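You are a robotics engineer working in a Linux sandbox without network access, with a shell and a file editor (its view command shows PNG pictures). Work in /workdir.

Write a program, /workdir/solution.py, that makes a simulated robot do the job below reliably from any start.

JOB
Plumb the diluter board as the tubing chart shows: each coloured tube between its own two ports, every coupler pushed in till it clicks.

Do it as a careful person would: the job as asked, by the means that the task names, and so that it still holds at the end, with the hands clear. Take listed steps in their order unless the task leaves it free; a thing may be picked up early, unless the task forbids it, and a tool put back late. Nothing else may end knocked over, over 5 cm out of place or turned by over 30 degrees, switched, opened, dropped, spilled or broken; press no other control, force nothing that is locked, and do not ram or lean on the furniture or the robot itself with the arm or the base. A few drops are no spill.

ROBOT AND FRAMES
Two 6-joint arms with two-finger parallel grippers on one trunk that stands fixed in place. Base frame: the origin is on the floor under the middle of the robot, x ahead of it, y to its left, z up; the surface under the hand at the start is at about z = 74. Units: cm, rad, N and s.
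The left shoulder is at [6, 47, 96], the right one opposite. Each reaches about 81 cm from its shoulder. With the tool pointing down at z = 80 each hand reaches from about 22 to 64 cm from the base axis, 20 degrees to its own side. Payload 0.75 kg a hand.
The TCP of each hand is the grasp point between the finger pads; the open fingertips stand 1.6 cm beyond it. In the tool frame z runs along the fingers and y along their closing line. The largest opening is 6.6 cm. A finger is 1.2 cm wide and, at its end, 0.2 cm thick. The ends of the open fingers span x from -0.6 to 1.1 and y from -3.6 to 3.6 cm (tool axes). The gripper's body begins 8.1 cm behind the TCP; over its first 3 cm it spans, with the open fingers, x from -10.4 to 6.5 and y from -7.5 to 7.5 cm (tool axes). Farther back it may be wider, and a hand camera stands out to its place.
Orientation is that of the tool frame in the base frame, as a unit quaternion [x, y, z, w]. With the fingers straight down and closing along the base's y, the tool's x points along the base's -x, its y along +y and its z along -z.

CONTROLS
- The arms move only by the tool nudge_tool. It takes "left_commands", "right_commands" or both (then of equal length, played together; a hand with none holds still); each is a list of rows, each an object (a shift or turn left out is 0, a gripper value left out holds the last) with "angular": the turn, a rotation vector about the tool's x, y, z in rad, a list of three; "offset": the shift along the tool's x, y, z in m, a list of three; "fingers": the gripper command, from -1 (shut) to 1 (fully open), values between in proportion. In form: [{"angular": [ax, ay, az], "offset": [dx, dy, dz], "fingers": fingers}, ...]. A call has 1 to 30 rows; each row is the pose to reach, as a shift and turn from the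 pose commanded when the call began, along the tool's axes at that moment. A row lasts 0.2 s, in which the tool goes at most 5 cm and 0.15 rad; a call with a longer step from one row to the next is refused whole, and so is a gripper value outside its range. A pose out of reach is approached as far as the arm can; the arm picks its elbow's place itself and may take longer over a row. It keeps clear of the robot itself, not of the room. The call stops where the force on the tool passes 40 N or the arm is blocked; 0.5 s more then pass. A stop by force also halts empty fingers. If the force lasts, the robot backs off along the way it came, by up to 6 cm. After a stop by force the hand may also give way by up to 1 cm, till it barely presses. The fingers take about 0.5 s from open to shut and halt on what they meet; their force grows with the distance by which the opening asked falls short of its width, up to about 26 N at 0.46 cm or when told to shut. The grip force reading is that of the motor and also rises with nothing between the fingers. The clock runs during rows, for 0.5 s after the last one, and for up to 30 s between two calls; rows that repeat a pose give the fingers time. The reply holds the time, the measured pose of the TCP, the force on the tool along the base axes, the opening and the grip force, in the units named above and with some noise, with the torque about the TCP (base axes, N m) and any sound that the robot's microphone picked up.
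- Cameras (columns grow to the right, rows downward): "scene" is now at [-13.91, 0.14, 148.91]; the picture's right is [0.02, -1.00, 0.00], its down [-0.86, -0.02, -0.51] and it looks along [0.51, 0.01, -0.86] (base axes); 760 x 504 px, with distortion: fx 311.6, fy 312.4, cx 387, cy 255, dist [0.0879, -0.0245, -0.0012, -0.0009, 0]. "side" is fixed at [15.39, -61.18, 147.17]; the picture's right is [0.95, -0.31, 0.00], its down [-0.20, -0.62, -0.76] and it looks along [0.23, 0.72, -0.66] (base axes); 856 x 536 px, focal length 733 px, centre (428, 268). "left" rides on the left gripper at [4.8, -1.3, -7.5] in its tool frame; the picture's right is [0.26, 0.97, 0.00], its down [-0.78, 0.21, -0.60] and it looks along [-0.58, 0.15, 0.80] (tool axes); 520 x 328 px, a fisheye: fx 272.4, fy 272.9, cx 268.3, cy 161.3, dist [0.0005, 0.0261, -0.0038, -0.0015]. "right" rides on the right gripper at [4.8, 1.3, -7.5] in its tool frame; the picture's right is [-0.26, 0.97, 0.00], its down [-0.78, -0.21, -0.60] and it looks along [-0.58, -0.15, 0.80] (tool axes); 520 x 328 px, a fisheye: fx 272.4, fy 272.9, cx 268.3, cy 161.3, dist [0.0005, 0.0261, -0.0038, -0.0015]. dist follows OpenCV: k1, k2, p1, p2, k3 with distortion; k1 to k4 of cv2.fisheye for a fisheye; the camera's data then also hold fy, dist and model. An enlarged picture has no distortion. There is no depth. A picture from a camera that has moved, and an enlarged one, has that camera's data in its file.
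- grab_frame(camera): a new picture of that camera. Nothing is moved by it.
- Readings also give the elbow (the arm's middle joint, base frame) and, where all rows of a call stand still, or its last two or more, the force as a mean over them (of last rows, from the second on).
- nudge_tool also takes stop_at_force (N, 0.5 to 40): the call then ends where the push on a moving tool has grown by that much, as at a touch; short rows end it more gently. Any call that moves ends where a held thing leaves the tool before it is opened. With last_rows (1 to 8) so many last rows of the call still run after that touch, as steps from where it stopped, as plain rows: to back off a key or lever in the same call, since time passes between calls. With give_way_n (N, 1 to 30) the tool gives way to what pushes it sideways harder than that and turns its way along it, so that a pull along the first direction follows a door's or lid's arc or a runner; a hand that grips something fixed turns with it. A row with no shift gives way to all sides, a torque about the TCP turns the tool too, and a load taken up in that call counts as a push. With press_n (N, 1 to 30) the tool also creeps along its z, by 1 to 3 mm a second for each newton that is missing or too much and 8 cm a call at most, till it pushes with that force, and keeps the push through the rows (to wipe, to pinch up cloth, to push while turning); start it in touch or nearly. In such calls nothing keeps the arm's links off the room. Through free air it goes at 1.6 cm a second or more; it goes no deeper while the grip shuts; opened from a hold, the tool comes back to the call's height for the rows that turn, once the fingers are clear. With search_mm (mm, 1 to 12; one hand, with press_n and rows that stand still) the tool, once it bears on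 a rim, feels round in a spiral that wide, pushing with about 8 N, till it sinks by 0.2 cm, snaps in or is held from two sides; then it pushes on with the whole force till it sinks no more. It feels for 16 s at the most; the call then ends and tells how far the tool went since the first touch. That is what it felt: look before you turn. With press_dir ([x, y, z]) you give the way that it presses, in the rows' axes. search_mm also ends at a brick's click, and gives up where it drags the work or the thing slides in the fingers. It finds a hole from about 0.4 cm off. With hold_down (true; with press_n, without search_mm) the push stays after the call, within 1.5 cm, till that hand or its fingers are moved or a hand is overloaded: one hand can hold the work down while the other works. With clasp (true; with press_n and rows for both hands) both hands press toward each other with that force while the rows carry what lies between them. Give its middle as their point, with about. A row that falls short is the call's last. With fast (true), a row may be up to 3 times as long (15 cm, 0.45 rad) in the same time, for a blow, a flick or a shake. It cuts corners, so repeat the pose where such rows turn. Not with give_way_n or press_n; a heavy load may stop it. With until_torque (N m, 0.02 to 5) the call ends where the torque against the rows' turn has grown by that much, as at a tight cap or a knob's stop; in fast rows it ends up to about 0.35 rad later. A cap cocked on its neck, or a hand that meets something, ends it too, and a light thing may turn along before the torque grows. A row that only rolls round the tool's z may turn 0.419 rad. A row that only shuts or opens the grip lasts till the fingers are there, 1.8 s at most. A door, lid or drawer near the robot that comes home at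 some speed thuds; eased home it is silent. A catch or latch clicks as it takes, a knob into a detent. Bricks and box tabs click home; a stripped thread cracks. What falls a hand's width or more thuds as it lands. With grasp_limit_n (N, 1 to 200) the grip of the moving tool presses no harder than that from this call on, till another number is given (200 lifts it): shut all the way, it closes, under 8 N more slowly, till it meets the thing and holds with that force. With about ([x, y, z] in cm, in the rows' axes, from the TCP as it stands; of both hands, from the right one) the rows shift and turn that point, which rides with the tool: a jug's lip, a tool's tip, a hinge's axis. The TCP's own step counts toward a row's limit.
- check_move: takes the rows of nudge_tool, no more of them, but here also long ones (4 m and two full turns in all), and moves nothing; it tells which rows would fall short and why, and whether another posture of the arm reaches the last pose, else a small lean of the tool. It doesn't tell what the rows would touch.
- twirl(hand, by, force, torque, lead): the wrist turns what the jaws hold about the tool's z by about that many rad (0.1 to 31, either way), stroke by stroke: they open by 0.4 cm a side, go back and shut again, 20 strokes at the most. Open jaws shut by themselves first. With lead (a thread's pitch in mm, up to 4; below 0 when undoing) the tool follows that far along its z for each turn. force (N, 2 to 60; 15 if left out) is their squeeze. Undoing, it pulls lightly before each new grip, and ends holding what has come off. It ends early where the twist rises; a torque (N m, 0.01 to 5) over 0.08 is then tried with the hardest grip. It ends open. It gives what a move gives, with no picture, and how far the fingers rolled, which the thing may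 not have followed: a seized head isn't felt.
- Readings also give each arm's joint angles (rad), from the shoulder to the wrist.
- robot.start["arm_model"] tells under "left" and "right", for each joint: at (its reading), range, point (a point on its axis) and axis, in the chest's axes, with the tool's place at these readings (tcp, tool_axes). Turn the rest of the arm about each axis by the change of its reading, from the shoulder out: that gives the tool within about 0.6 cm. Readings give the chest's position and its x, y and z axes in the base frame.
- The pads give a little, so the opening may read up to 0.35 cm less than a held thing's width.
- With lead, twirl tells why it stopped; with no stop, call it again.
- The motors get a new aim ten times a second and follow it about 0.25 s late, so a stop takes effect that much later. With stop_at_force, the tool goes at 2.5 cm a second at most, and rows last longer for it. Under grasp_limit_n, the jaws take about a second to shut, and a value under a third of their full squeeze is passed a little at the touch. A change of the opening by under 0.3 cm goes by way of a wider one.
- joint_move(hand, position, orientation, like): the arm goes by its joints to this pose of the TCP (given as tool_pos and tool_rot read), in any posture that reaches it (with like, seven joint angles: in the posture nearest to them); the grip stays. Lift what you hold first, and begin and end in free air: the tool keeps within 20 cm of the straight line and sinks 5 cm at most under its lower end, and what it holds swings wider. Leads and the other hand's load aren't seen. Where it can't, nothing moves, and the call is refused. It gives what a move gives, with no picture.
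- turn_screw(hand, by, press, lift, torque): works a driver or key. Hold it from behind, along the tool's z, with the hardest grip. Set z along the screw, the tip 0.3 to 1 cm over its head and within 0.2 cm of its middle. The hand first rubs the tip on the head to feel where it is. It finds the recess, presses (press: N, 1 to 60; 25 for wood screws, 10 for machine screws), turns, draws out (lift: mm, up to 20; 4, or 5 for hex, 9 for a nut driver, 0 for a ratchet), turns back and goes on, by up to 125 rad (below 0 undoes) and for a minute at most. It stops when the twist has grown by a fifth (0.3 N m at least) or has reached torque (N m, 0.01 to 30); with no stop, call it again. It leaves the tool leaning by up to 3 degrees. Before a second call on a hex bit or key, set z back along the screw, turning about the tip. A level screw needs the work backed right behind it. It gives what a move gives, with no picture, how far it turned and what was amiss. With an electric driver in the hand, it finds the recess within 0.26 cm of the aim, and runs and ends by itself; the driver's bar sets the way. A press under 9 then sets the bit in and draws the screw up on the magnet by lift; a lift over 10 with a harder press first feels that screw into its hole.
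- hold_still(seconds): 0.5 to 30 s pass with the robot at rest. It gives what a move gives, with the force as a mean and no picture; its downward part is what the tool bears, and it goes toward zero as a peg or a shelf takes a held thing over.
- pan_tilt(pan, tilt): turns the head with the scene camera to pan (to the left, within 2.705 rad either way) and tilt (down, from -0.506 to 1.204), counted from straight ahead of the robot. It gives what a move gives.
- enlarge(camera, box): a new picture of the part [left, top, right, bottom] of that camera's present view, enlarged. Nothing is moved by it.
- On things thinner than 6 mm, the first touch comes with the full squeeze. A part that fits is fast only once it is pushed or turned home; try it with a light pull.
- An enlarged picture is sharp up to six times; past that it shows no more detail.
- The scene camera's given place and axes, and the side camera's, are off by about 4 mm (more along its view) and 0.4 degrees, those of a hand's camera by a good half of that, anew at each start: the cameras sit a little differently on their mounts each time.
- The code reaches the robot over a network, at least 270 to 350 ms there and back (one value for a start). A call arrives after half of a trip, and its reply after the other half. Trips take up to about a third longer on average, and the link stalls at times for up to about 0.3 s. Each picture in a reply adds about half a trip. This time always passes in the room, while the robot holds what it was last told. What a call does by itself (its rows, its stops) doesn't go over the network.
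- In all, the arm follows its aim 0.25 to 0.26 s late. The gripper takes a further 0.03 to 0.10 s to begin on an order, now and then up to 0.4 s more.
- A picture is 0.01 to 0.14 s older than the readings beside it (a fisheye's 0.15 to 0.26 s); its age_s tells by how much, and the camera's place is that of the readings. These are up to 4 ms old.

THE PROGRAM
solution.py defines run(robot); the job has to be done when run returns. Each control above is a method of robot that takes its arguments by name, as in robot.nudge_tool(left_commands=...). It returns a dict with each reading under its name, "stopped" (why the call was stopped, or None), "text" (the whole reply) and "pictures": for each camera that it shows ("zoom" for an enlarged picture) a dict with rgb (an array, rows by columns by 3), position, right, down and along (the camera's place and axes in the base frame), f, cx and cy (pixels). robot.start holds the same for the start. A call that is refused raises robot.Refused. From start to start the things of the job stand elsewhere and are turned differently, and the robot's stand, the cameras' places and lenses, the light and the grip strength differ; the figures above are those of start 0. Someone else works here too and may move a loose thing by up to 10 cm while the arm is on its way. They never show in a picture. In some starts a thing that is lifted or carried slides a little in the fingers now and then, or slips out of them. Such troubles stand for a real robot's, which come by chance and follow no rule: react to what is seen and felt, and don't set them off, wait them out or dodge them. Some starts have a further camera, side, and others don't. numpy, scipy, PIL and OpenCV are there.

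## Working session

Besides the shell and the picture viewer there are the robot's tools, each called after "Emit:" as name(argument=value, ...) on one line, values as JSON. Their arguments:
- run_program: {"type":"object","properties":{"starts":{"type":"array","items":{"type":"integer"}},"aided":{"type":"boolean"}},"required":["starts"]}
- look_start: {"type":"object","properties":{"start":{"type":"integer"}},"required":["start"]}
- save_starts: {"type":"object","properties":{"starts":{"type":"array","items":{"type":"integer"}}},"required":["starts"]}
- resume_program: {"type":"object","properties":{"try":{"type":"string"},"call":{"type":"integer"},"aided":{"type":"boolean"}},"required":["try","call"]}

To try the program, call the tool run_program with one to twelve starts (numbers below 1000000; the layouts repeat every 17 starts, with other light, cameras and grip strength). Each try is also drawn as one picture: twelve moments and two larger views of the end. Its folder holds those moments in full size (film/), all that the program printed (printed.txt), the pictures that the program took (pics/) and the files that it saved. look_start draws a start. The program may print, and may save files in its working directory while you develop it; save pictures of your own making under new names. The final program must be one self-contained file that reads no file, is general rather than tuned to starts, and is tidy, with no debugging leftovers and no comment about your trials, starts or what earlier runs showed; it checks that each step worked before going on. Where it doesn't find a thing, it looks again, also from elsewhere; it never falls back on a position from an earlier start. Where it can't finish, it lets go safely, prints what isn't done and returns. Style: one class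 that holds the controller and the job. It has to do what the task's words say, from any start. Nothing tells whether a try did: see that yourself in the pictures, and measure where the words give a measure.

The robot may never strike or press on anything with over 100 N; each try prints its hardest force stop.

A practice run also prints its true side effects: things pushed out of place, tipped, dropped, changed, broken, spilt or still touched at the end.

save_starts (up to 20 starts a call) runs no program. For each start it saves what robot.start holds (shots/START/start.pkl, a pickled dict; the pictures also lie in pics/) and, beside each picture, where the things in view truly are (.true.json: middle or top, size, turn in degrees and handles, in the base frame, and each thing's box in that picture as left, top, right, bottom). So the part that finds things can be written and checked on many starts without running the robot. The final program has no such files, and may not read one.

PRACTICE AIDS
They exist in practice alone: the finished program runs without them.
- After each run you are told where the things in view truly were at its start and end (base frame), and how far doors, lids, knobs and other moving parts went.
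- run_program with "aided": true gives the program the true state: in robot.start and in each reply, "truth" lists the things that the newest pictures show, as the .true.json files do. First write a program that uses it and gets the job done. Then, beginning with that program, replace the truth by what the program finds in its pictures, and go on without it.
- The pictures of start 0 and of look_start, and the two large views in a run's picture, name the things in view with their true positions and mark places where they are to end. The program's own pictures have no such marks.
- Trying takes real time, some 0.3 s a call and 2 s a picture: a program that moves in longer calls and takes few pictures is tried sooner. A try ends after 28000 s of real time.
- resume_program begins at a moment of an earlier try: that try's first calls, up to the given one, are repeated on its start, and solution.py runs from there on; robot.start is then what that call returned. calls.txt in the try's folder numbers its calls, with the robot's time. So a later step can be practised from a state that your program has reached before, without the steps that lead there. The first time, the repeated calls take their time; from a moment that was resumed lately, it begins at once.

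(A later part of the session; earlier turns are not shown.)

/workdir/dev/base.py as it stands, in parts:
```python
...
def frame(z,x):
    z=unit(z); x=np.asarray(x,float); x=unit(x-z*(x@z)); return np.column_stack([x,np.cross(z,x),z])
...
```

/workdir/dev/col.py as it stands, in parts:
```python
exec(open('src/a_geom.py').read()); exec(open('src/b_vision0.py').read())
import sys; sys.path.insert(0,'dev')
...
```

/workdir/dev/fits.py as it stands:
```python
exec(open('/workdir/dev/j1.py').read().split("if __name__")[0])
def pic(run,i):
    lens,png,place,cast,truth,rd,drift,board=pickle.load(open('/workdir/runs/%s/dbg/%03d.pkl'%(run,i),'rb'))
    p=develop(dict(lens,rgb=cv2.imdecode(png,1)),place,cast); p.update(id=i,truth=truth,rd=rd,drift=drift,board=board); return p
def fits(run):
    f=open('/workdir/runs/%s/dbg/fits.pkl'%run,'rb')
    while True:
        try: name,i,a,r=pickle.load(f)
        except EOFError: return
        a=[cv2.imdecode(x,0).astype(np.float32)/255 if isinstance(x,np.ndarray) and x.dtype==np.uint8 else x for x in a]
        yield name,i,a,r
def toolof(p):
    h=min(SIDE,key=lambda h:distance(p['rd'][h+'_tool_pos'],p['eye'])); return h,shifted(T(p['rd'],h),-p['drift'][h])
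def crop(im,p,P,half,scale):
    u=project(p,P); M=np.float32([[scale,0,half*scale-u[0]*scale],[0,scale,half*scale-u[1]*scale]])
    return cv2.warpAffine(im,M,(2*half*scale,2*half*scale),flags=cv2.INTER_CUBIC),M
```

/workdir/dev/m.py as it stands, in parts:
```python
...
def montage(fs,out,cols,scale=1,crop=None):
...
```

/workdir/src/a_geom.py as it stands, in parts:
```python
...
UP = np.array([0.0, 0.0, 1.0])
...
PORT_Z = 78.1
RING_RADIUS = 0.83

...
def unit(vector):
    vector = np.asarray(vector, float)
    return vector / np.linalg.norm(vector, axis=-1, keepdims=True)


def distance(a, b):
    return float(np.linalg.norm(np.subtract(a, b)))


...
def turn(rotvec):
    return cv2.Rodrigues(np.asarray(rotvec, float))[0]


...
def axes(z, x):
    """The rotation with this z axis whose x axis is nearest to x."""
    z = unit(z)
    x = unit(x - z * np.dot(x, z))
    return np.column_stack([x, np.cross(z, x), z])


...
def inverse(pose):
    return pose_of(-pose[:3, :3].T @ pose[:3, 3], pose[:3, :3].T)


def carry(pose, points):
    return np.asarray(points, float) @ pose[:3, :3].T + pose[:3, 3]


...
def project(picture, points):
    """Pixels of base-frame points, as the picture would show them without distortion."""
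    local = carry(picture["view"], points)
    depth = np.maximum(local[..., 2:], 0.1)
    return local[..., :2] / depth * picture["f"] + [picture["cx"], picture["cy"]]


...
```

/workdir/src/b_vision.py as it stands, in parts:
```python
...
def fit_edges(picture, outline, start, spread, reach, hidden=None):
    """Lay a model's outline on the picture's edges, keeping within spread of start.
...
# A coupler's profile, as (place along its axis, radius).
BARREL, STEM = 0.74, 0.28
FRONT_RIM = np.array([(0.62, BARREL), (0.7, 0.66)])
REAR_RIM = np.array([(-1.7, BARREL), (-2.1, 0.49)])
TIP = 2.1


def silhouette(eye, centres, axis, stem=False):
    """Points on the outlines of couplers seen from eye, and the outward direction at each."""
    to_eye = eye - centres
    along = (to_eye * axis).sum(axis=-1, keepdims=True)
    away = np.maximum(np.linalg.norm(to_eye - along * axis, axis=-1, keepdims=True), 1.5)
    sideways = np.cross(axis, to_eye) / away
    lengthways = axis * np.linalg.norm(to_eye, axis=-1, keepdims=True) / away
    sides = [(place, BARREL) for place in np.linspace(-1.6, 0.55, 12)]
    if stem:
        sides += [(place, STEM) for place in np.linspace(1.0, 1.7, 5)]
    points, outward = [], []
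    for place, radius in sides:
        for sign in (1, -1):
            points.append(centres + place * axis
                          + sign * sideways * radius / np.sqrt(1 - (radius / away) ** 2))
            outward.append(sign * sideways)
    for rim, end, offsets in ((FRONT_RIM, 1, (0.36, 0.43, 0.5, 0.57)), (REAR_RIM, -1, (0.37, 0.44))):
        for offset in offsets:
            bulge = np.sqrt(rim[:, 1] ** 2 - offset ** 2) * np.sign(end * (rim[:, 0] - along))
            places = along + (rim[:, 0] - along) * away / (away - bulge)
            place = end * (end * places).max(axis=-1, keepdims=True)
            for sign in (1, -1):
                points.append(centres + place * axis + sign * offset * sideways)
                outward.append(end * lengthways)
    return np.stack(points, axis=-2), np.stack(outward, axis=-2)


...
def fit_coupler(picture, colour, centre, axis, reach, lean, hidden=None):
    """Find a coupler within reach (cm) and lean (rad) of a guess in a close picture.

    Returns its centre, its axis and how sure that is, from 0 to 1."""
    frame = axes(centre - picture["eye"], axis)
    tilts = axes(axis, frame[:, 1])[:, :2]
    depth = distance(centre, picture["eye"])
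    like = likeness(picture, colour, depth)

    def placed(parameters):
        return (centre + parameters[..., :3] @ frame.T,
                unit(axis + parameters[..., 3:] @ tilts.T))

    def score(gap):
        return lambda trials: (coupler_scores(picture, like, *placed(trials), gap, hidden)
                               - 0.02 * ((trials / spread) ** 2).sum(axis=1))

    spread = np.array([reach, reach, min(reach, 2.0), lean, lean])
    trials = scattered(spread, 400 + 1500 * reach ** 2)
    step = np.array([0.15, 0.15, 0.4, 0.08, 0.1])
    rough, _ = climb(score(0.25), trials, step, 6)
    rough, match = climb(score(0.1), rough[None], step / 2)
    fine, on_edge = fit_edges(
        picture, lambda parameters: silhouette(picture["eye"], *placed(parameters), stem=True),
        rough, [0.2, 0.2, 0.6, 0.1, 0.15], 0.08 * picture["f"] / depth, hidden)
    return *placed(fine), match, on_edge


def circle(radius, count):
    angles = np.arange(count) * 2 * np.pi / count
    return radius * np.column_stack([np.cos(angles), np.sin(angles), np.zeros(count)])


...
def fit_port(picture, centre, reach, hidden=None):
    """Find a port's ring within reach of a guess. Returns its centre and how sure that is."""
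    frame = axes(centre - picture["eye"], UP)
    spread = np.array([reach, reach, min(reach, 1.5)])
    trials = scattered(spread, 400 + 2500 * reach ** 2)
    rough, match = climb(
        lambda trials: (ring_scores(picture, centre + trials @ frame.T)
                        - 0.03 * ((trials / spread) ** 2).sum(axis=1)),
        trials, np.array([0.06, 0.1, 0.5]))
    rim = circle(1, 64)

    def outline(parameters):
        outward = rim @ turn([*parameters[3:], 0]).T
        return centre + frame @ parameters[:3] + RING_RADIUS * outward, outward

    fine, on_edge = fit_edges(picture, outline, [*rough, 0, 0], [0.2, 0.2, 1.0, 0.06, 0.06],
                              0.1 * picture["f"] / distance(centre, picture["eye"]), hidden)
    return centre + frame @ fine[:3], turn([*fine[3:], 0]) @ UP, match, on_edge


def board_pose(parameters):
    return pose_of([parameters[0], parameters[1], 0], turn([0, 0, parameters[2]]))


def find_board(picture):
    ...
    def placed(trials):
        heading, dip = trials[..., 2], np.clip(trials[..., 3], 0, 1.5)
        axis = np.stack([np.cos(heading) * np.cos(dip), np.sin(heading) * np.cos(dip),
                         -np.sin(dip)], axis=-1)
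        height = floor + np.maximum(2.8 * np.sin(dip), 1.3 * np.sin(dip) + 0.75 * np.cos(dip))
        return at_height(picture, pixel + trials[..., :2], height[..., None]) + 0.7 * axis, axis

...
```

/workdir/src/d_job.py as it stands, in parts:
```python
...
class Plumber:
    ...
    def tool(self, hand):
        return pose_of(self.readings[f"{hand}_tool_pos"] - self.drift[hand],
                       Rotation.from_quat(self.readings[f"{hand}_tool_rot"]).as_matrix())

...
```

View /workdir/view/a.png

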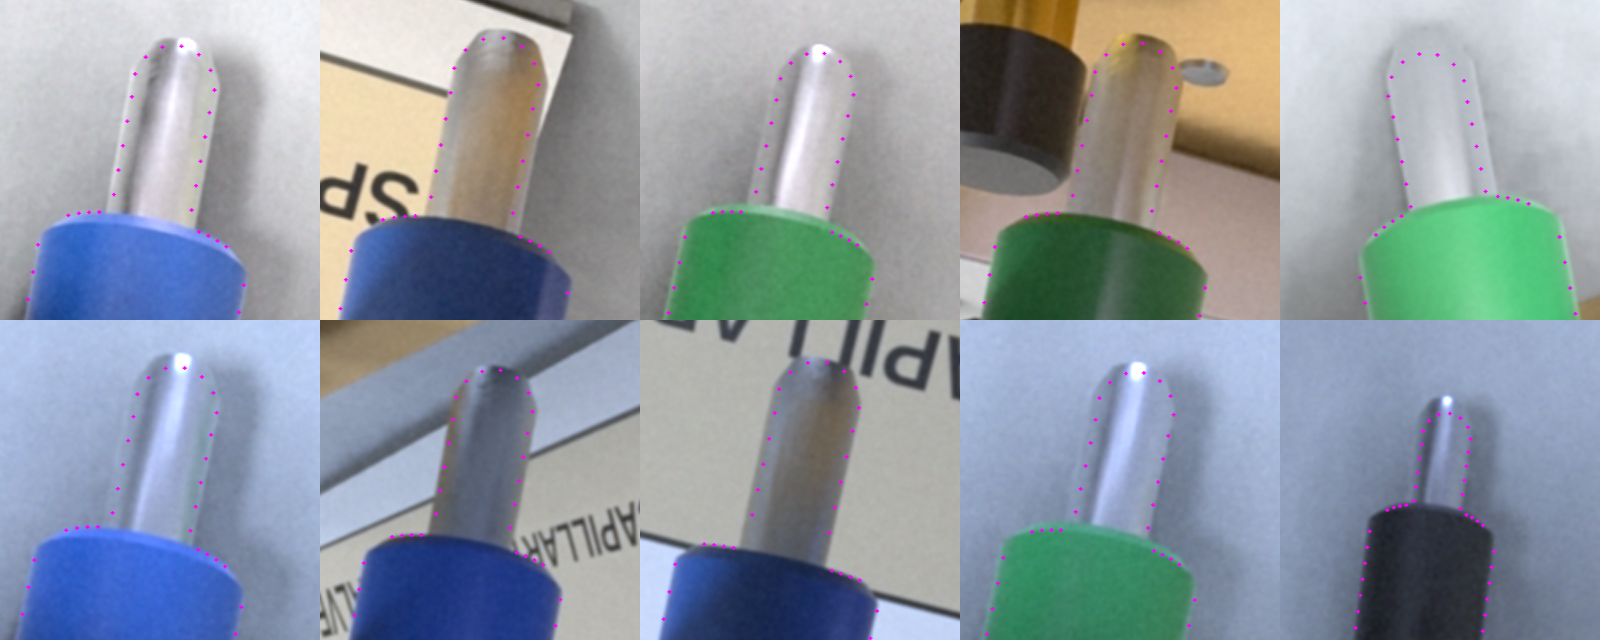

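```bash
cd /workdir && python - <<'EOF'
p='src/b_vision.py'; s=open(p).read()
s=s.replace('''BARREL, STEM = 0.74, 0.28
FRONT_RIM = np.array([(0.62, BARREL), (0.7, 0.66)])
REAR_RIM = np.array([(-1.7, BARREL), (-2.1, 0.49)])
TIP = 2.1
''','''BARREL, STEM, TIP = 0.74, 0.32, 2.1
FRONT_RIM = np.array([(0.62, BARREL), (0.7, 0.66)])
REAR_RIM = np.array([(-1.7, BARREL), (-TIP, 0.49)])
TIP_RIM = np.array([(1.8, STEM), (TIP, 0.17)])
''')
s=s.replace('''    if stem:
        sides += [(place, STEM) for place in np.linspace(1.0, 1.7, 5)]
''','''    ends = [(FRONT_RIM, 1, (0.4, 0.46, 0.52, 0.58)), (REAR_RIM, -1, (0.37, 0.44))]
    if stem:
        sides += [(place, STEM) for place in np.linspace(1.1, 1.7, 4)]
        ends.append((TIP_RIM, 1, (0.02, 0.06, 0.1)))
''')
s=s.replace("    for rim, end, offsets in ((FRONT_RIM, 1, (0.36, 0.43, 0.5, 0.57)), (REAR_RIM, -1, (0.37, 0.44))):","    for rim, end, offsets in ends:")
open(p,'w').write(s)
EOF
cat > dev/f2.py <<'EOF'
exec(open('/workdir/dev/fits.py').read())
ims=[]
for run in ('013_start6','013_start12'):
  F=list(fits(run)); ports={i:r for n,i,a,r in F if n=='port'}; last=-1; done=set()
  for name,i,a,r in F:
    if name=='coupler' and i in ports and i not in done:
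        done.add(i); p=pic(run,i); h,tool=toolof(p); n=fit_coupler(p,*a)
        if i!=last+1: print()
        last=i
        f=lambda r:'tip %s ang %.1f yaw %4.1f e%.2f'%(carry(inverse(tool),r[0]+TIP*r[1]),np.degrees(np.arctan2((r[1]@tool[:3,:3])[0],(r[1]@tool[:3,:3])[2])),np.degrees((r[1]@tool[:3,:3])[1]),r[3])
        print(run[4:],i,a[0],'old',f(r),'| new',f(n),'| port',ports[i][0],ports[i][1],'%.2f'%ports[i][3])
EOF
python dev/f2.py
```

```text
start6 12 blue old tip [2.33 0.08 3.18] ang 54.9 yaw  1.7 e0.87 | new tip [2.36 0.04 3.15] ang 56.3 yaw  0.4 e0.94 | port [54.11 24.44 78.65] [0.   0.04 1.  ] 1.00
start6 13 blue old tip [2.37 0.07 3.11] ang 56.2 yaw  1.4 e0.77 | new tip [2.36 0.03 3.14] ang 56.2 yaw  0.4 e1.00 | port [54.18 24.49 78.63] [0.01 0.04 1.  ] 1.00
start6 14 blue old tip [2.39 0.06 3.08] ang 56.9 yaw  1.3 e0.77 | new tip [2.36 0.03 3.14] ang 56.1 yaw  0.3 e1.00 | port [54.19 24.43 78.69] [-0.    0.04  1.  ] 1.00

start6 19 blue old tip [ 2.5  -0.06  2.85] ang 55.7 yaw -1.2 e0.62 | new tip [ 2.54 -0.05  2.81] ang 57.2 yaw -1.0 e0.94 | port [56.16 12.79 78.25] [-0.01 -0.02  1.  ] 1.00
start6 20 blue old tip [ 2.53 -0.08  2.81] ang 57.0 yaw -1.6 e0.78 | new tip [ 2.54 -0.04  2.8 ] ang 57.4 yaw -0.7 e0.91 | port [56.26 12.7  78.25] [-0.02 -0.02  1.  ] 1.00
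start6 21 blue old tip [ 2.54 -0.06  2.8 ] ang 57.4 yaw -1.2 e0.66 | new tip [ 2.54 -0.04  2.8 ] ang 57.2 yaw -0.6 e0.89 | port [56.26 12.72 78.28] [-0.02 -0.02  1.  ] 1.00
start6 22 blue old tip [ 2.61 -0.04  2.54] ang 61.2 yaw -1.2 e0.94 | new tip [2.38 0.03 3.25] ang 60.8 yaw -0.5 e0.66 | port [56.32 12.75 78.23] [-0.   -0.01  1.  ] 1.00
start6 23 blue old tip [2.41 0.05 2.9 ] ang 58.0 yaw  2.4 e0.55 | new tip [2.66 0.   2.43] ang 63.3 yaw  0.1 e0.97 | port [56.31 12.66 78.3 ] [-0.03  0.01  1.  ] 1.00
start6 24 blue old tip [2.63 0.06 2.49] ang 62.8 yaw  1.6 e0.67 | new tip [ 2.72 -0.02  2.33] ang 65.2 yaw -0.5 e0.82 | port [56.35 12.7  78.36] [-0.02 -0.01  1.  ] 1.00

start6 29 green old tip [ 2.32 -0.09  2.72] ang 55.5 yaw -2.4 e0.81 | new tip [ 2.34 -0.05  2.71] ang 55.9 yaw -1.1 e0.85 | port [46.56  1.43 78.62] [0.01 0.04 1.  ] 1.00
start6 30 green old tip [ 2.32 -0.05  2.72] ang 55.3 yaw -1.3 e0.68 | new tip [ 2.34 -0.04  2.71] ang 55.8 yaw -1.1 e0.85 | port [46.53  1.44 78.52] [0.01 0.04 1.  ] 1.00
start6 31 green old tip [ 2.31 -0.08  2.73] ang 54.5 yaw -2.1 e0.75 | new tip [ 2.34 -0.04  2.7 ] ang 55.8 yaw -1.0 e0.85 | port [46.52  1.41 78.58] [0.   0.04 1.  ] 1.00
start6 32 green old tip [2.02 0.06 3.11] ang 48.3 yaw  1.3 e0.61 | new tip [1.97 0.04 3.15] ang 46.1 yaw  0.7 e0.66 | port [46.84  0.82 78.18] [ 0.02 -0.03  1.  ] 0.64
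start6 33 green old tip [1.94 0.09 3.29] ang 46.7 yaw  1.5 e0.68 | new tip [1.9  0.05 3.41] ang 46.9 yaw  0.2 e0.88 | port [46.27  1.64 78.15] [0.03 0.02 1.  ] 1.00
start6 34 green old tip [2.02 0.06 3.09] ang 47.4 yaw  1.6 e0.75 | new tip [1.96 0.01 3.15] ang 45.2 yaw  0.4 e0.94 | port [46.33  1.51 78.34] [0.02 0.03 1.  ] 1.00

start6 39 green old tip [2.28 0.01 2.97] ang 53.3 yaw  0.5 e0.79 | new tip [ 2.15 -0.01  3.15] ang 48.8 yaw  0.3 e0.70 | port [55.3  -0.62 78.28] [-0.06  0.01  1.  ] 1.00
start6 40 green old tip [2.34 0.03 2.87] ang 55.1 yaw  0.9 e0.73 | new tip [ 2.16 -0.03  3.13] ang 48.9 yaw -0.2 e0.70 | port [55.21 -0.9  78.12] [-0.06  0.02  1.  ] 1.00
start6 41 green old tip [2.29 0.04 2.91] ang 53.0 yaw  1.0 e0.70 | new tip [2.32 0.01 2.9 ] ang 54.5 yaw  0.4 e0.91 | port [55.16 -0.92 78.03] [-0.06  0.02  1.  ] 1.00
start6 42 green old tip [2.34 0.05 2.43] ang 60.4 yaw  1.5 e0.79 | new tip [2.4  0.02 2.34] ang 62.4 yaw  0.4 e0.88 | port [55.14 -0.84 77.98] [-0.05  0.02  1.  ] 1.00
start6 43 green old tip [2.42 0.07 2.3 ] ang 62.9 yaw  1.4 e0.75 | new tip [2.39 0.03 2.34] ang 62.1 yaw  0.3 e0.97 | port [55.03 -0.99 77.88] [-0.01  0.01  1.  ] 1.00
start6 44 green old tip [2.42 0.07 2.29] ang 63.1 yaw  1.4 e0.71 | new tip [2.39 0.02 2.34] ang 62.2 yaw  0.2 e0.91 | port [55.06 -1.01 77.91] [-0.06  0.09  0.99] 1.00

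start6 54 red old tip [ 2.31 -0.02  2.38] ang 61.8 yaw -0.7 e0.68 | new tip [2.11 0.   2.67] ang 55.5 yaw  0.1 e0.90 | port [47.78 24.41 78.69] [0.01 0.04 1.  ] 1.00
start6 55 red old tip [2.17 0.03 2.59] ang 57.6 yaw  0.7 e0.81 | new tip [ 2.12 -0.    2.66] ang 55.5 yaw -0.2 e1.00 | port [47.96 24.53 78.71] [-0.05  0.04  1.  ] 0.94
start6 56 red old tip [2.1  0.05 2.68] ang 55.0 yaw  0.8 e0.81 | new tip [ 2.12 -0.    2.66] ang 55.5 yaw -0.2 e0.97 | port [47.95 24.58 78.76] [-0.01  0.04  1.  ] 1.00
start6 57 red old tip [2.24 0.02 2.44] ang 60.2 yaw  0.3 e0.74 | new tip [2.17 0.01 2.54] ang 58.2 yaw  0.2 e0.97 | port [47.91 24.51 78.73] [0.01 0.05 1.  ] 1.00
start6 58 red old tip [2.17 0.06 2.54] ang 57.9 yaw  0.8 e0.70 | new tip [2.17 0.01 2.54] ang 58.1 yaw  0.1 e0.97 | port [47.96 24.48 78.75] [-0.05  0.04  1.  ] 0.89
start6 59 red old tip [2.16 0.06 2.55] ang 57.7 yaw  1.0 e0.73 | new tip [2.17 0.   2.53] ang 58.0 yaw -0.1 e0.97 | port [47.91 24.54 78.72] [0.01 0.05 1.  ] 1.00

start6 64 red old tip [2.81 0.09 2.48] ang 56.1 yaw  1.9 e0.78 | new tip [2.97 0.01 2.25] ang 62.8 yaw -0.2 e0.66 | port [46.87 18.64 78.35] [-0.02 -0.02  1.  ] 1.00
start6 65 red old tip [3.02 0.03 2.18] ang 64.2 yaw  0.4 e0.62 | new tip [2.8  0.05 2.5 ] ang 55.9 yaw  0.6 e0.92 | port [46.92 18.58 78.39] [-0.02 -0.03  1.  ] 1.00
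start6 66 red old tip [3.05 0.01 2.11] ang 65.3 yaw -0.0 e0.72 | new tip [2.93 0.   2.31] ang 61.1 yaw -0.4 e0.68 | port [46.89 18.55 78.43] [-0.03 -0.02  1.  ] 1.00

start6 71 yellow old tip [ 2.23 -0.09  2.96] ang 56.8 yaw -2.4 e0.77 | new tip [ 2.17 -0.04  3.04] ang 54.5 yaw -0.9 e0.94 | port [47.2  -5.22 78.04] [-0.01 -0.01  1.  ] 1.00
start6 72 yellow old tip [ 2.24 -0.08  2.95] ang 57.1 yaw -2.2 e0.80 | new tip [ 2.17 -0.04  3.03] ang 54.4 yaw -0.9 e1.00 | port [47.2  -5.3  78.05] [-0.01  0.01  1.  ] 1.00
start6 73 yellow old tip [ 2.6  -0.15  2.35] ang 67.6 yaw -1.9 e0.63 | new tip [ 2.16 -0.03  3.08] ang 52.7 yaw -0.7 e0.82 | port [47.23 -5.28 78.07] [-0.01 -0.01  1.  ] 1.00
start6 74 yellow old tip [ 2.03 -0.58  3.62] ang 55.4 yaw -10.2 e0.71 | new tip [ 1.97 -0.55  3.68] ang 53.2 yaw -9.5 e0.68 | port [46.4  -5.3  78.33] [-0.07  0.04  1.  ] 0.55

start12 12 blue old tip [ 2.43 -0.08  2.83] ang 56.7 yaw -2.0 e0.68 | new tip [ 2.41 -0.08  2.85] ang 56.1 yaw -1.9 e0.94 | port [59.44 20.26 78.66] [0.   0.04 1.  ] 1.00
start12 13 blue old tip [ 2.44 -0.09  2.8 ] ang 56.9 yaw -2.2 e0.66 | new tip [ 2.41 -0.08  2.84] ang 56.0 yaw -1.9 e0.97 | port [59.44 20.32 78.61] [-0.04  0.02  1.  ] 1.00
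start12 14 blue old tip [ 2.37 -0.03  2.89] ang 54.3 yaw -0.8 e0.77 | new tip [ 2.41 -0.07  2.85] ang 55.8 yaw -1.7 e0.97 | port [59.51 20.25 78.59] [-0.05  0.02  1.  ] 0.98

start12 19 blue old tip [ 2.86 -0.03  2.29] ang 66.0 yaw -0.5 e0.81 | new tip [ 2.78 -0.05  2.43] ang 63.3 yaw -1.3 e0.97 | port [61.17  8.25 78.15] [-0.01  0.02  1.  ] 1.00
start12 20 blue old tip [ 2.83 -0.04  2.33] ang 65.7 yaw -0.9 e0.69 | new tip [ 2.79 -0.05  2.39] ang 64.5 yaw -1.3 e1.00 | port [61.54  8.27 78.21] [-0.03  0.07  1.  ] 0.77
start12 21 blue old tip [ 2.85 -0.03  2.29] ang 66.3 yaw -0.5 e0.81 | new tip [ 2.79 -0.04  2.39] ang 64.6 yaw -1.1 e1.00 | port [61.61  8.28 78.23] [-0.02 -0.04  1.  ] 0.72
start12 22 blue old tip [2.86 0.06 2.16] ang 68.3 yaw  1.6 e0.77 | new tip [2.81 0.02 2.28] ang 65.3 yaw  0.4 e0.88 | port [61.34  8.26 78.14] [-0.02  0.08  1.  ] 0.83
start12 23 blue old tip [ 2.88 -0.05  2.13] ang 68.6 yaw -1.5 e0.72 | new tip [2.81 0.03 2.29] ang 64.5 yaw  0.4 e0.89 | port [61.67  8.31 78.27] [-0.02 -0.06  1.  ] 0.66
start12 24 blue old tip [2.85 0.01 2.15] ang 68.5 yaw  0.0 e0.67 | new tip [2.84 0.01 2.18] ang 68.1 yaw -0.1 e1.00 | port [61.56  8.28 78.17] [-0.01 -0.05  1.  ] 0.73
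start12 25 blue old tip [ 2.63 -0.04  2.49] ang 62.1 yaw -0.8 e0.77 | new tip [ 2.6  -0.05  2.54] ang 61.0 yaw -1.3 e1.00 | port [62.42  8.37 77.95] [0.09 0.01 1.  ] 0.63
start12 26 blue old tip [ 2.64 -0.02  2.49] ang 61.9 yaw -0.5 e0.80 | new tip [ 2.6  -0.04  2.55] ang 60.6 yaw -1.2 e0.91 | port [61.21  8.16 78.12] [-0.    0.01  1.  ] 1.00
start12 27 blue old tip [ 2.65 -0.02  2.46] ang 62.4 yaw -0.5 e0.73 | new tip [ 2.61 -0.04  2.54] ang 60.9 yaw -1.1 e1.00 | port [61.36  8.25 78.17] [-0.02  0.06  1.  ] 0.88

start12 32 green old tip [2.41 0.   2.95] ang 54.7 yaw -0.6 e0.77 | new tip [2.42 0.04 2.93] ang 55.4 yaw  0.3 e0.74 | port [51.73 -2.62 78.61] [-0.03  0.02  1.  ] 1.00
start12 33 green old tip [2.4  0.01 2.96] ang 54.5 yaw -0.5 e0.69 | new tip [2.41 0.04 2.95] ang 54.9 yaw  0.3 e0.94 | port [51.68 -2.62 78.61] [0.04 0.04 1.  ] 1.00
start12 34 green old tip [2.38 0.02 2.99] ang 54.0 yaw -0.3 e0.65 | new tip [2.41 0.03 2.95] ang 55.0 yaw  0.1 e0.94 | port [51.73 -2.61 78.58] [-0.02  0.02  1.  ] 1.00
start12 35 green old tip [1.95 0.06 3.47] ang 46.3 yaw  0.6 e0.79 | new tip [1.96 0.03 3.47] ang 46.9 yaw -0.2 e0.74 | port [51.89 -2.85 78.35] [ 0.01 -0.01  1.  ] 0.53

start12 44 black old tip [ 2.48 -0.05  2.68] ang 58.9 yaw -1.3 e0.78 | new tip [2.38 0.01 2.82] ang 55.4 yaw -0.0 e0.91 | port [51.66  3.82 78.42] [0.02 0.03 1.  ] 0.84
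start12 45 black old tip [3.45 0.03 1.46] ang 69.7 yaw  2.1 e0.53 | new tip [3.06 0.15 2.11] ang 56.2 yaw  4.7 e0.43 | port [51.91  3.68 78.65] [-0.06  0.02  1.  ] 0.97
start12 46 black old tip [ 3.09 -0.08  2.87] ang 66.0 yaw -2.5 e0.54 | new tip [ 3.05 -0.05  2.94] ang 64.6 yaw -2.1 e0.66 | port [51.89  3.74 78.66] [-0.05  0.02  1.  ] 0.98
start12 47 black old tip [ 2.56 -0.15  3.05] ang 53.6 yaw -3.5 e0.37 | new tip [ 2.52 -0.1   3.17] ang 53.5 yaw -2.8 e0.30 | port [51.9   3.68 78.6 ] [0.06 0.05 1.  ] 0.48

start12 61 yellow old tip [2.38 0.05 2.86] ang 55.4 yaw  0.6 e0.67 | new tip [2.38 0.06 2.86] ang 55.8 yaw  0.9 e0.94 | port [ 51.64 -10.48  78.28] [-0.02 -0.    1.  ] 1.00
start12 62 yellow old tip [2.36 0.07 2.87] ang 54.6 yaw  1.3 e0.63 | new tip [2.38 0.06 2.86] ang 55.6 yaw  0.8 e0.88 | port [ 51.62 -10.46  78.26] [-0.01  0.    1.  ] 1.00
start12 63 yellow old tip [2.37 0.06 2.86] ang 55.2 yaw  0.8 e0.63 | new tip [2.38 0.05 2.86] ang 55.7 yaw  0.7 e0.91 | port [ 51.64 -10.44  78.33] [0.02 0.02 1.  ] 1.00
start12 64 yellow old tip [2.01 0.08 3.23] ang 45.6 yaw  1.6 e0.82 | new tip [1.91 0.06 3.36] ang 42.5 yaw  0.7 e0.97 | port [ 51.62 -10.47  78.35] [0.01 0.02 1.  ] 1.00
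start12 65 yellow old tip [1.9  0.01 3.37] ang 42.6 yaw -0.7 e0.72 | new tip [1.91 0.06 3.36] ang 43.0 yaw  0.7 e0.94 | port [ 51.61 -10.35  78.33] [0.02 0.01 1.  ] 1.00
start12 66 yellow old tip [1.92 0.04 3.36] ang 43.3 yaw  0.1 e0.71 | new tip [2.22 0.01 2.99] ang 53.7 yaw -0.5 e0.68 | port [ 51.54 -10.32  78.17] [0.02 0.01 1.  ] 1.00
start12 67 yellow old tip [1.83 0.01 3.42] ang 41.3 yaw -0.2 e0.68 | new tip [1.73 0.05 3.55] ang 38.4 yaw  0.4 e0.79 | port [ 51.6  -10.33  78.2 ] [0.02 0.01 1.  ] 1.00
```

```bash
cd /workdir && cat > dev/f3.py <<'EOF'
exec(open('/workdir/dev/fits.py').read())
ims=[]
for run,ids in (('013_start6',(4,55,56,44,40)),('013_start12',(13,19,20,21,23,25,26,44,47,33))):
  for name,i,a,r in fits(run):
    if name=='port' and i in ids:
        p=pic(run,i); c,n=r[:2]; im,M=crop(bgr(p),p,c,80,2)
        for u in project(p,c+circle(RING_RADIUS,32)@axes(n,[1,0,0]).T): cv2.circle(im,tuple(np.round((M@[*u,1])*16).astype(int)),20,(0,255,0),-1,cv2.LINE_AA,4)
        cv2.putText(im,'%d %.2f'%(i,r[3]),(4,20),0,0.7,(0,255,255),2); ims.append(im)
montage(ims[:15],'/workdir/view/a.png',5)
EOF
python dev/f3.py
```

```text
(no output)
```

View /workdir/view/a.png

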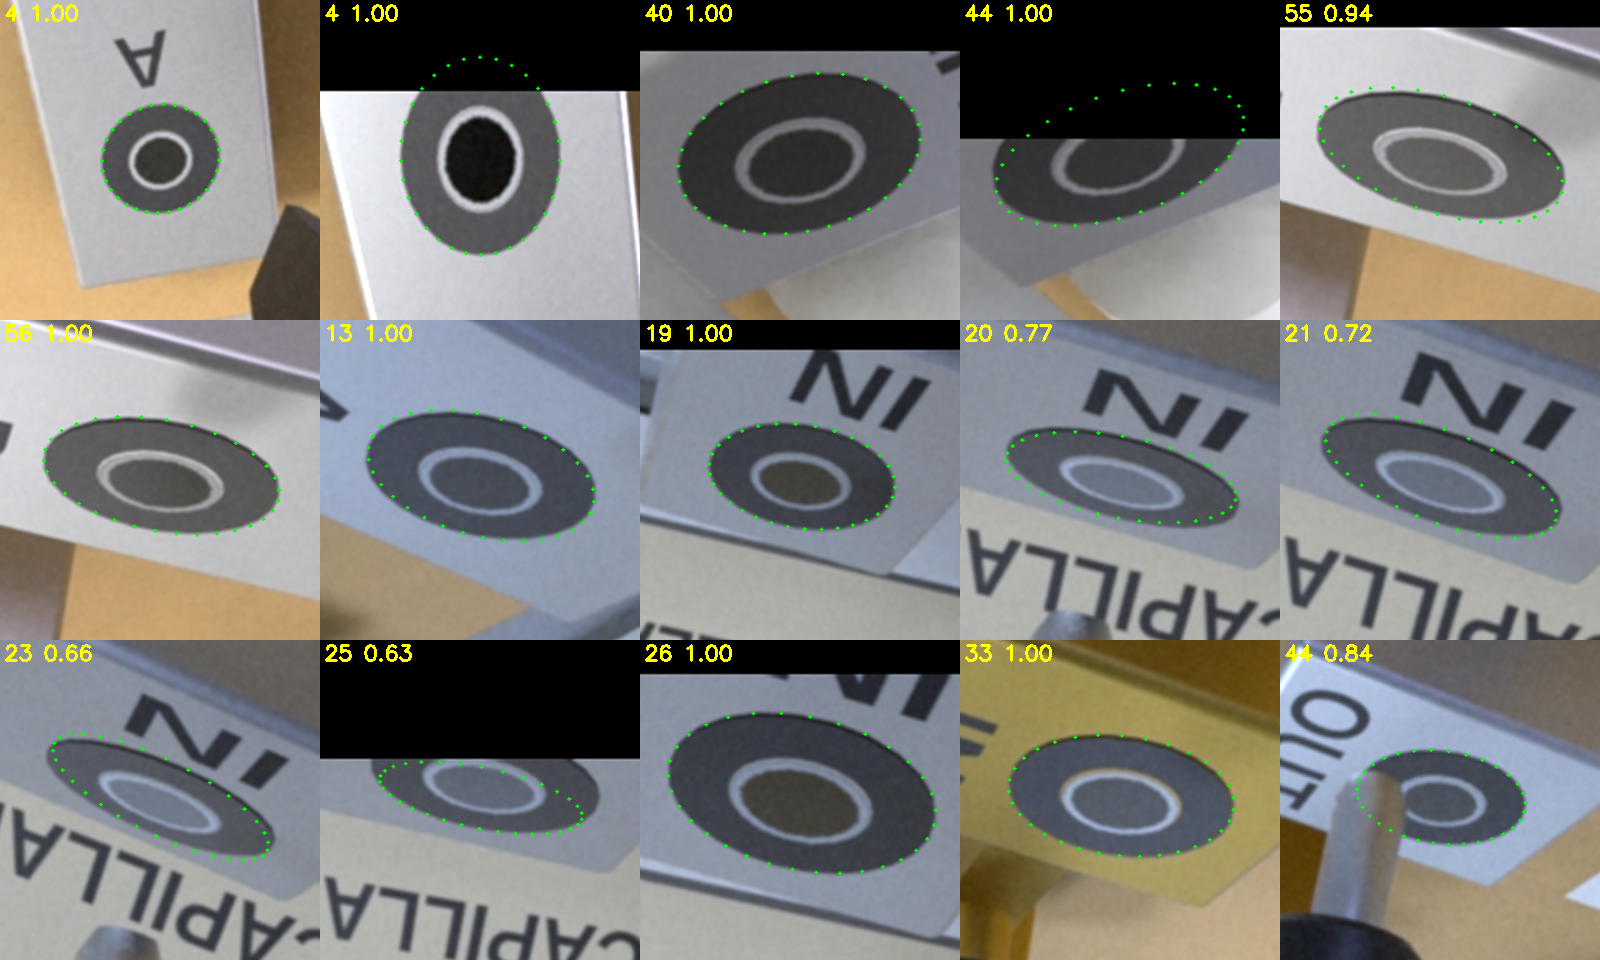

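```bash
cd /workdir && python - <<'EOF'
p='src/b_vision.py'; s=open(p).read()
old=s[s.index("    rim = circle(1, 64)"):s.index("def board_pose")]
new='''    rim = circle(1, 64)
    ray = frame[:, 2]
    wall = RING_HEIGHT * (rim @ ray < 0)[:, None]

    def outline(parameters):
        tilt = turn([*parameters[3:], 0])
        return (centre + frame @ parameters[:3] + (RING_RADIUS * rim - wall * UP) @ tilt.T,
                unit(np.cross(ray, np.cross(UP, rim) @ tilt.T)))

    fine, on_edge = fit_edges(picture, outline, [*rough, 0, 0], [0.2, 0.2, 1.0, 0.06, 0.06],
                              0.1 * picture["f"] / distance(centre, picture["eye"]), hidden)
    return centre + frame @ fine[:3], turn([*fine[3:], 0]) @ UP, match, on_edge


'''
s=s.replace(old,new)
old=s[s.index("    fine, on_edge = fit_edges(\n        picture, lambda parameters: silhouette"):s.index("def circle(")]
new='''    fits = []
    for tilt in (0, 0.1, -0.1, 0.2, -0.2):
        fits.append(fit_edges(
            picture, lambda parameters: silhouette(picture["eye"], *placed(parameters), stem=True),
            rough + [0, 0, 0, 0, tilt], [0.2, 0.2, 0.6, 0.1, 0.15], 0.08 * picture["f"] / depth, hidden))
        if fits[-1][1] > 0.93:
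            break
    fine, on_edge = max(fits, key=lambda fit: fit[1])
    return *placed(fine), match, on_edge


'''
s=s.replace(old,new)
open(p,'w').write(s)
p='src/a_geom.py'; s=open(p).read()
s=s.replace("RING_RADIUS = 0.83","RING_RADIUS, RING_HEIGHT = 0.83, 0.04")
open(p,'w').write(s)
EOF
cat > dev/f2.py <<'EOF'
exec(open('/workdir/dev/fits.py').read())
ims=[]
for run in sys.argv[1].split(','):
  F=list(fits(run)); ports={i:a for n,i,a,r in F if n=='port'}; last=-1; done=set()
  for name,i,a,r in F:
    if name=='coupler' and i in ports and i not in done:
        done.add(i); p=pic(run,i); h,tool=toolof(p); n=fit_coupler(p,*a); q=fit_port(p,*ports[i])
        if i!=last+1: print()
        last=i
        f=lambda r:'tip %s ang %.1f yaw %4.1f e%.2f'%(carry(inverse(tool),r[0]+TIP*r[1]),np.degrees(np.arctan2((r[1]@tool[:3,:3])[0],(r[1]@tool[:3,:3])[2])),np.degrees((r[1]@tool[:3,:3])[1]),r[3])
        print(run[4:],i,a[0],f(n),'| port',q[0],q[1][:2],'%.2f %.2f'%q[2:])
EOF
python dev/f2.py 013_start6,013_start12
```

```text
start6 12 blue tip [2.36 0.04 3.15] ang 56.3 yaw  0.4 e0.94 | port [54.15 24.35 78.62] [0.02 0.02] 0.94 1.00
start6 13 blue tip [2.36 0.03 3.14] ang 56.2 yaw  0.4 e1.00 | port [54.21 24.41 78.6 ] [0.01 0.02] 0.95 1.00
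start6 14 blue tip [2.36 0.03 3.14] ang 56.1 yaw  0.3 e1.00 | port [54.21 24.35 78.67] [0.02 0.02] 0.95 1.00

start6 19 blue tip [ 2.54 -0.05  2.81] ang 57.2 yaw -1.0 e0.94 | port [56.23 12.82 78.22] [ 0.01 -0.01] 0.94 1.00
start6 20 blue tip [ 2.54 -0.04  2.8 ] ang 57.4 yaw -0.7 e0.94 | port [56.34 12.72 78.22] [ 0.   -0.01] 0.93 1.00
start6 21 blue tip [ 2.66 -0.06  2.63] ang 62.0 yaw -1.2 e0.91 | port [56.35 12.75 78.26] [ 0.   -0.02] 0.93 1.00
start6 22 blue tip [2.66 0.   2.44] ang 63.2 yaw  0.1 e0.94 | port [56.28 12.73 78.25] [-0.   -0.02] 0.80 1.00
start6 23 blue tip [2.66 0.   2.43] ang 63.3 yaw  0.1 e0.97 | port [56.39 12.69 78.29] [-0.   -0.01] 0.91 1.00
start6 24 blue tip [2.49 0.05 2.69] ang 56.7 yaw  1.1 e0.85 | port [56.46 12.73 78.33] [-0.   -0.01] 0.90 1.00

start6 29 green tip [ 2.34 -0.05  2.71] ang 55.9 yaw -1.1 e0.88 | port [46.59  1.34 78.59] [0.02 0.02] 0.80 1.00
start6 30 green tip [ 2.34 -0.04  2.71] ang 55.8 yaw -1.1 e0.85 | port [46.56  1.35 78.49] [0.02 0.02] 0.80 1.00
start6 31 green tip [ 2.34 -0.04  2.7 ] ang 55.8 yaw -1.0 e0.85 | port [46.54  1.32 78.55] [0.02 0.02] 0.79 1.00
start6 32 green tip [1.57 0.09 3.32] ang 30.5 yaw  2.8 e0.84 | port [46.6   1.37 78.46] [0.02 0.02] 0.76 0.77
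start6 33 green tip [1.96 0.01 3.16] ang 45.6 yaw -0.1 e0.91 | port [46.28  1.6  78.13] [0.03 0.  ] 0.70 1.00
start6 34 green tip [1.96 0.01 3.15] ang 45.2 yaw  0.4 e0.94 | port [46.35  1.44 78.31] [0.03 0.01] 0.81 1.00

start6 39 green tip [2.33 0.   2.9 ] ang 54.9 yaw  0.1 e0.76 | port [55.32 -0.57 78.25] [-0.05  0.03] 0.95 1.00
start6 40 green tip [2.32 0.03 2.9 ] ang 54.6 yaw  0.7 e0.85 | port [55.24 -0.83 78.09] [-0.05  0.04] 0.94 1.00
start6 41 green tip [2.32 0.01 2.9 ] ang 54.5 yaw  0.4 e0.91 | port [55.19 -0.85 78.  ] [-0.05  0.04] 0.95 1.00
start6 42 green tip [2.4  0.02 2.34] ang 62.4 yaw  0.4 e0.88 | port [55.17 -0.77 77.95] [-0.05  0.04] 0.94 1.00
start6 43 green tip [2.39 0.03 2.34] ang 62.1 yaw  0.3 e0.97 | port [55.05 -0.95 77.88] [-0.04  0.05] 0.92 1.00
start6 44 green tip [2.39 0.02 2.34] ang 62.2 yaw  0.2 e0.91 | port [55.1  -0.89 77.82] [-0.04  0.05] 0.72 1.00

start6 54 red tip [ 2.12 -0.    2.67] ang 55.6 yaw -0.1 e0.91 | port [47.8  24.33 78.66] [0.02 0.02] 0.95 1.00
start6 55 red tip [ 2.12 -0.    2.66] ang 55.5 yaw -0.2 e1.00 | port [47.96 24.5  78.72] [0.01 0.02] 0.92 1.00
start6 56 red tip [ 2.12 -0.    2.66] ang 55.5 yaw -0.2 e0.97 | port [47.97 24.47 78.73] [0.01 0.02] 0.93 1.00
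start6 57 red tip [2.17 0.01 2.54] ang 58.2 yaw  0.2 e0.97 | port [47.91 24.43 78.71] [0.01 0.02] 0.77 1.00
start6 58 red tip [2.17 0.01 2.54] ang 58.1 yaw  0.1 e0.97 | port [47.96 24.47 78.76] [0.01 0.02] 0.93 1.00
start6 59 red tip [2.17 0.   2.53] ang 58.0 yaw -0.1 e0.97 | port [47.93 24.43 78.69] [0.01 0.03] 0.93 1.00

start6 64 red tip [2.8  0.05 2.5 ] ang 56.0 yaw  0.8 e0.94 | port [46.94 18.69 78.33] [-0.   -0.02] 0.92 1.00
start6 65 red tip [2.8  0.05 2.5 ] ang 55.9 yaw  0.6 e0.92 | port [46.99 18.63 78.37] [ 0.   -0.02] 0.94 1.00
start6 66 red tip [2.8  0.04 2.51] ang 55.8 yaw  0.4 e0.86 | port [46.96 18.61 78.41] [-0.   -0.02] 0.92 1.00

start6 71 yellow tip [ 2.17 -0.04  3.04] ang 54.5 yaw -0.9 e0.94 | port [46.73 -5.26 78.26] [-0.06 -0.07] 0.79 0.56
start6 72 yellow tip [ 2.17 -0.04  3.03] ang 54.4 yaw -0.9 e1.00 | port [47.28 -5.3  78.03] [ 0.01 -0.01] 0.76 1.00
start6 73 yellow tip [ 2.16 -0.03  3.08] ang 52.7 yaw -0.7 e0.82 | port [47.34 -5.28 78.04] [ 0.01 -0.02] 0.77 1.00
start6 74 yellow tip [ 2.01 -0.57  3.65] ang 54.9 yaw -9.9 e0.69 | port [47.35 -5.33 78.09] [ 0.   -0.01] 0.68 0.91

start12 12 blue tip [ 2.41 -0.08  2.85] ang 56.1 yaw -1.9 e0.94 | port [59.49 20.18 78.62] [0.01 0.02] 0.93 1.00
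start12 13 blue tip [ 2.41 -0.08  2.84] ang 56.0 yaw -1.9 e0.97 | port [59.46 20.28 78.62] [0.01 0.02] 0.93 1.00
start12 14 blue tip [ 2.41 -0.07  2.85] ang 55.8 yaw -1.7 e0.97 | port [59.52 20.22 78.6 ] [0.01 0.02] 0.92 1.00

start12 19 blue tip [ 2.78 -0.05  2.43] ang 63.3 yaw -1.3 e0.97 | port [61.24  8.27 78.13] [0.02 0.  ] 0.93 1.00
start12 20 blue tip [ 2.79 -0.05  2.39] ang 64.5 yaw -1.3 e1.00 | port [61.38  8.26 78.28] [0.01 0.01] 0.83 1.00
start12 21 blue tip [ 2.79 -0.04  2.39] ang 64.6 yaw -1.1 e1.00 | port [61.44  8.27 78.3 ] [0.01 0.01] 0.84 1.00
start12 22 blue tip [2.79 0.04 2.36] ang 62.0 yaw  0.8 e0.94 | port [61.32  8.26 78.16] [0.01 0.01] 0.85 1.00
start12 23 blue tip [2.81 0.03 2.29] ang 64.5 yaw  0.4 e0.89 | port [61.45  8.28 78.35] [0.01 0.01] 0.78 1.00
start12 24 blue tip [2.84 0.01 2.18] ang 68.1 yaw -0.1 e1.00 | port [61.35  8.24 78.25] [0.01 0.01] 0.77 1.00
start12 25 blue tip [ 2.6  -0.05  2.54] ang 61.0 yaw -1.3 e1.00 | port [61.35  8.22 78.24] [0.01 0.01] 0.70 1.00
start12 26 blue tip [ 2.6  -0.04  2.55] ang 60.6 yaw -1.2 e0.91 | port [61.29  8.18 78.1 ] [0.02 0.  ] 0.93 1.00
start12 27 blue tip [ 2.61 -0.04  2.54] ang 60.9 yaw -1.1 e1.00 | port [61.37  8.26 78.19] [0.01 0.01] 0.89 1.00

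start12 32 green tip [2.42 0.04 2.93] ang 55.4 yaw  0.3 e0.74 | port [51.75 -2.7  78.59] [0.02 0.01] 0.70 1.00
start12 33 green tip [2.41 0.04 2.95] ang 54.9 yaw  0.3 e0.94 | port [51.71 -2.7  78.59] [0.02 0.01] 0.72 1.00
start12 34 green tip [2.41 0.03 2.95] ang 55.0 yaw  0.1 e0.94 | port [51.75 -2.68 78.56] [0.02 0.01] 0.73 1.00
start12 35 green tip [1.96 0.03 3.47] ang 46.9 yaw -0.2 e0.74 | port [51.75 -2.66 78.49] [0.03 0.01] 0.71 0.83

start12 44 black tip [2.38 0.01 2.82] ang 55.3 yaw  0.2 e0.97 | port [51.67  3.79 78.42] [0.03 0.01] 0.87 0.83
start12 45 black tip [3.1  0.13 2.01] ang 66.4 yaw  3.7 e0.51 | port [51.9   3.71 78.68] [0.02 0.02] 0.90 1.00
start12 46 black tip [ 3.05 -0.05  2.94] ang 64.6 yaw -2.1 e0.66 | port [51.89  3.72 78.67] [0.02 0.02] 0.91 1.00
start12 47 black tip [2.63 0.02 3.03] ang 58.7 yaw  0.1 e0.35 | port [51.91  3.73 78.64] [0.02 0.02] 0.73 0.89

start12 61 yellow tip [2.38 0.06 2.86] ang 55.8 yaw  0.9 e0.94 | port [ 51.67 -10.53  78.27] [0.03 0.  ] 0.77 1.00
start12 62 yellow tip [2.18 0.1  3.14] ang 48.8 yaw  1.5 e0.91 | port [ 51.66 -10.54  78.24] [0.03 0.  ] 0.75 1.00
start12 63 yellow tip [2.38 0.05 2.86] ang 55.7 yaw  0.7 e0.91 | port [ 51.69 -10.53  78.29] [ 0.03 -0.  ] 0.77 1.00
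start12 64 yellow tip [1.91 0.06 3.36] ang 42.5 yaw  0.7 e0.97 | port [ 51.65 -10.55  78.32] [0.03 0.  ] 0.76 1.00
start12 65 yellow tip [1.91 0.06 3.36] ang 43.0 yaw  0.7 e0.94 | port [ 51.65 -10.42  78.3 ] [ 0.03 -0.01] 0.80 1.00
start12 66 yellow tip [1.91 0.06 3.36] ang 43.2 yaw  0.7 e0.91 | port [ 51.57 -10.38  78.14] [ 0.04 -0.01] 0.81 1.00
start12 67 yellow tip [1.73 0.05 3.55] ang 38.4 yaw  0.4 e0.82 | port [ 51.62 -10.39  78.17] [ 0.03 -0.  ] 0.80 1.00
```

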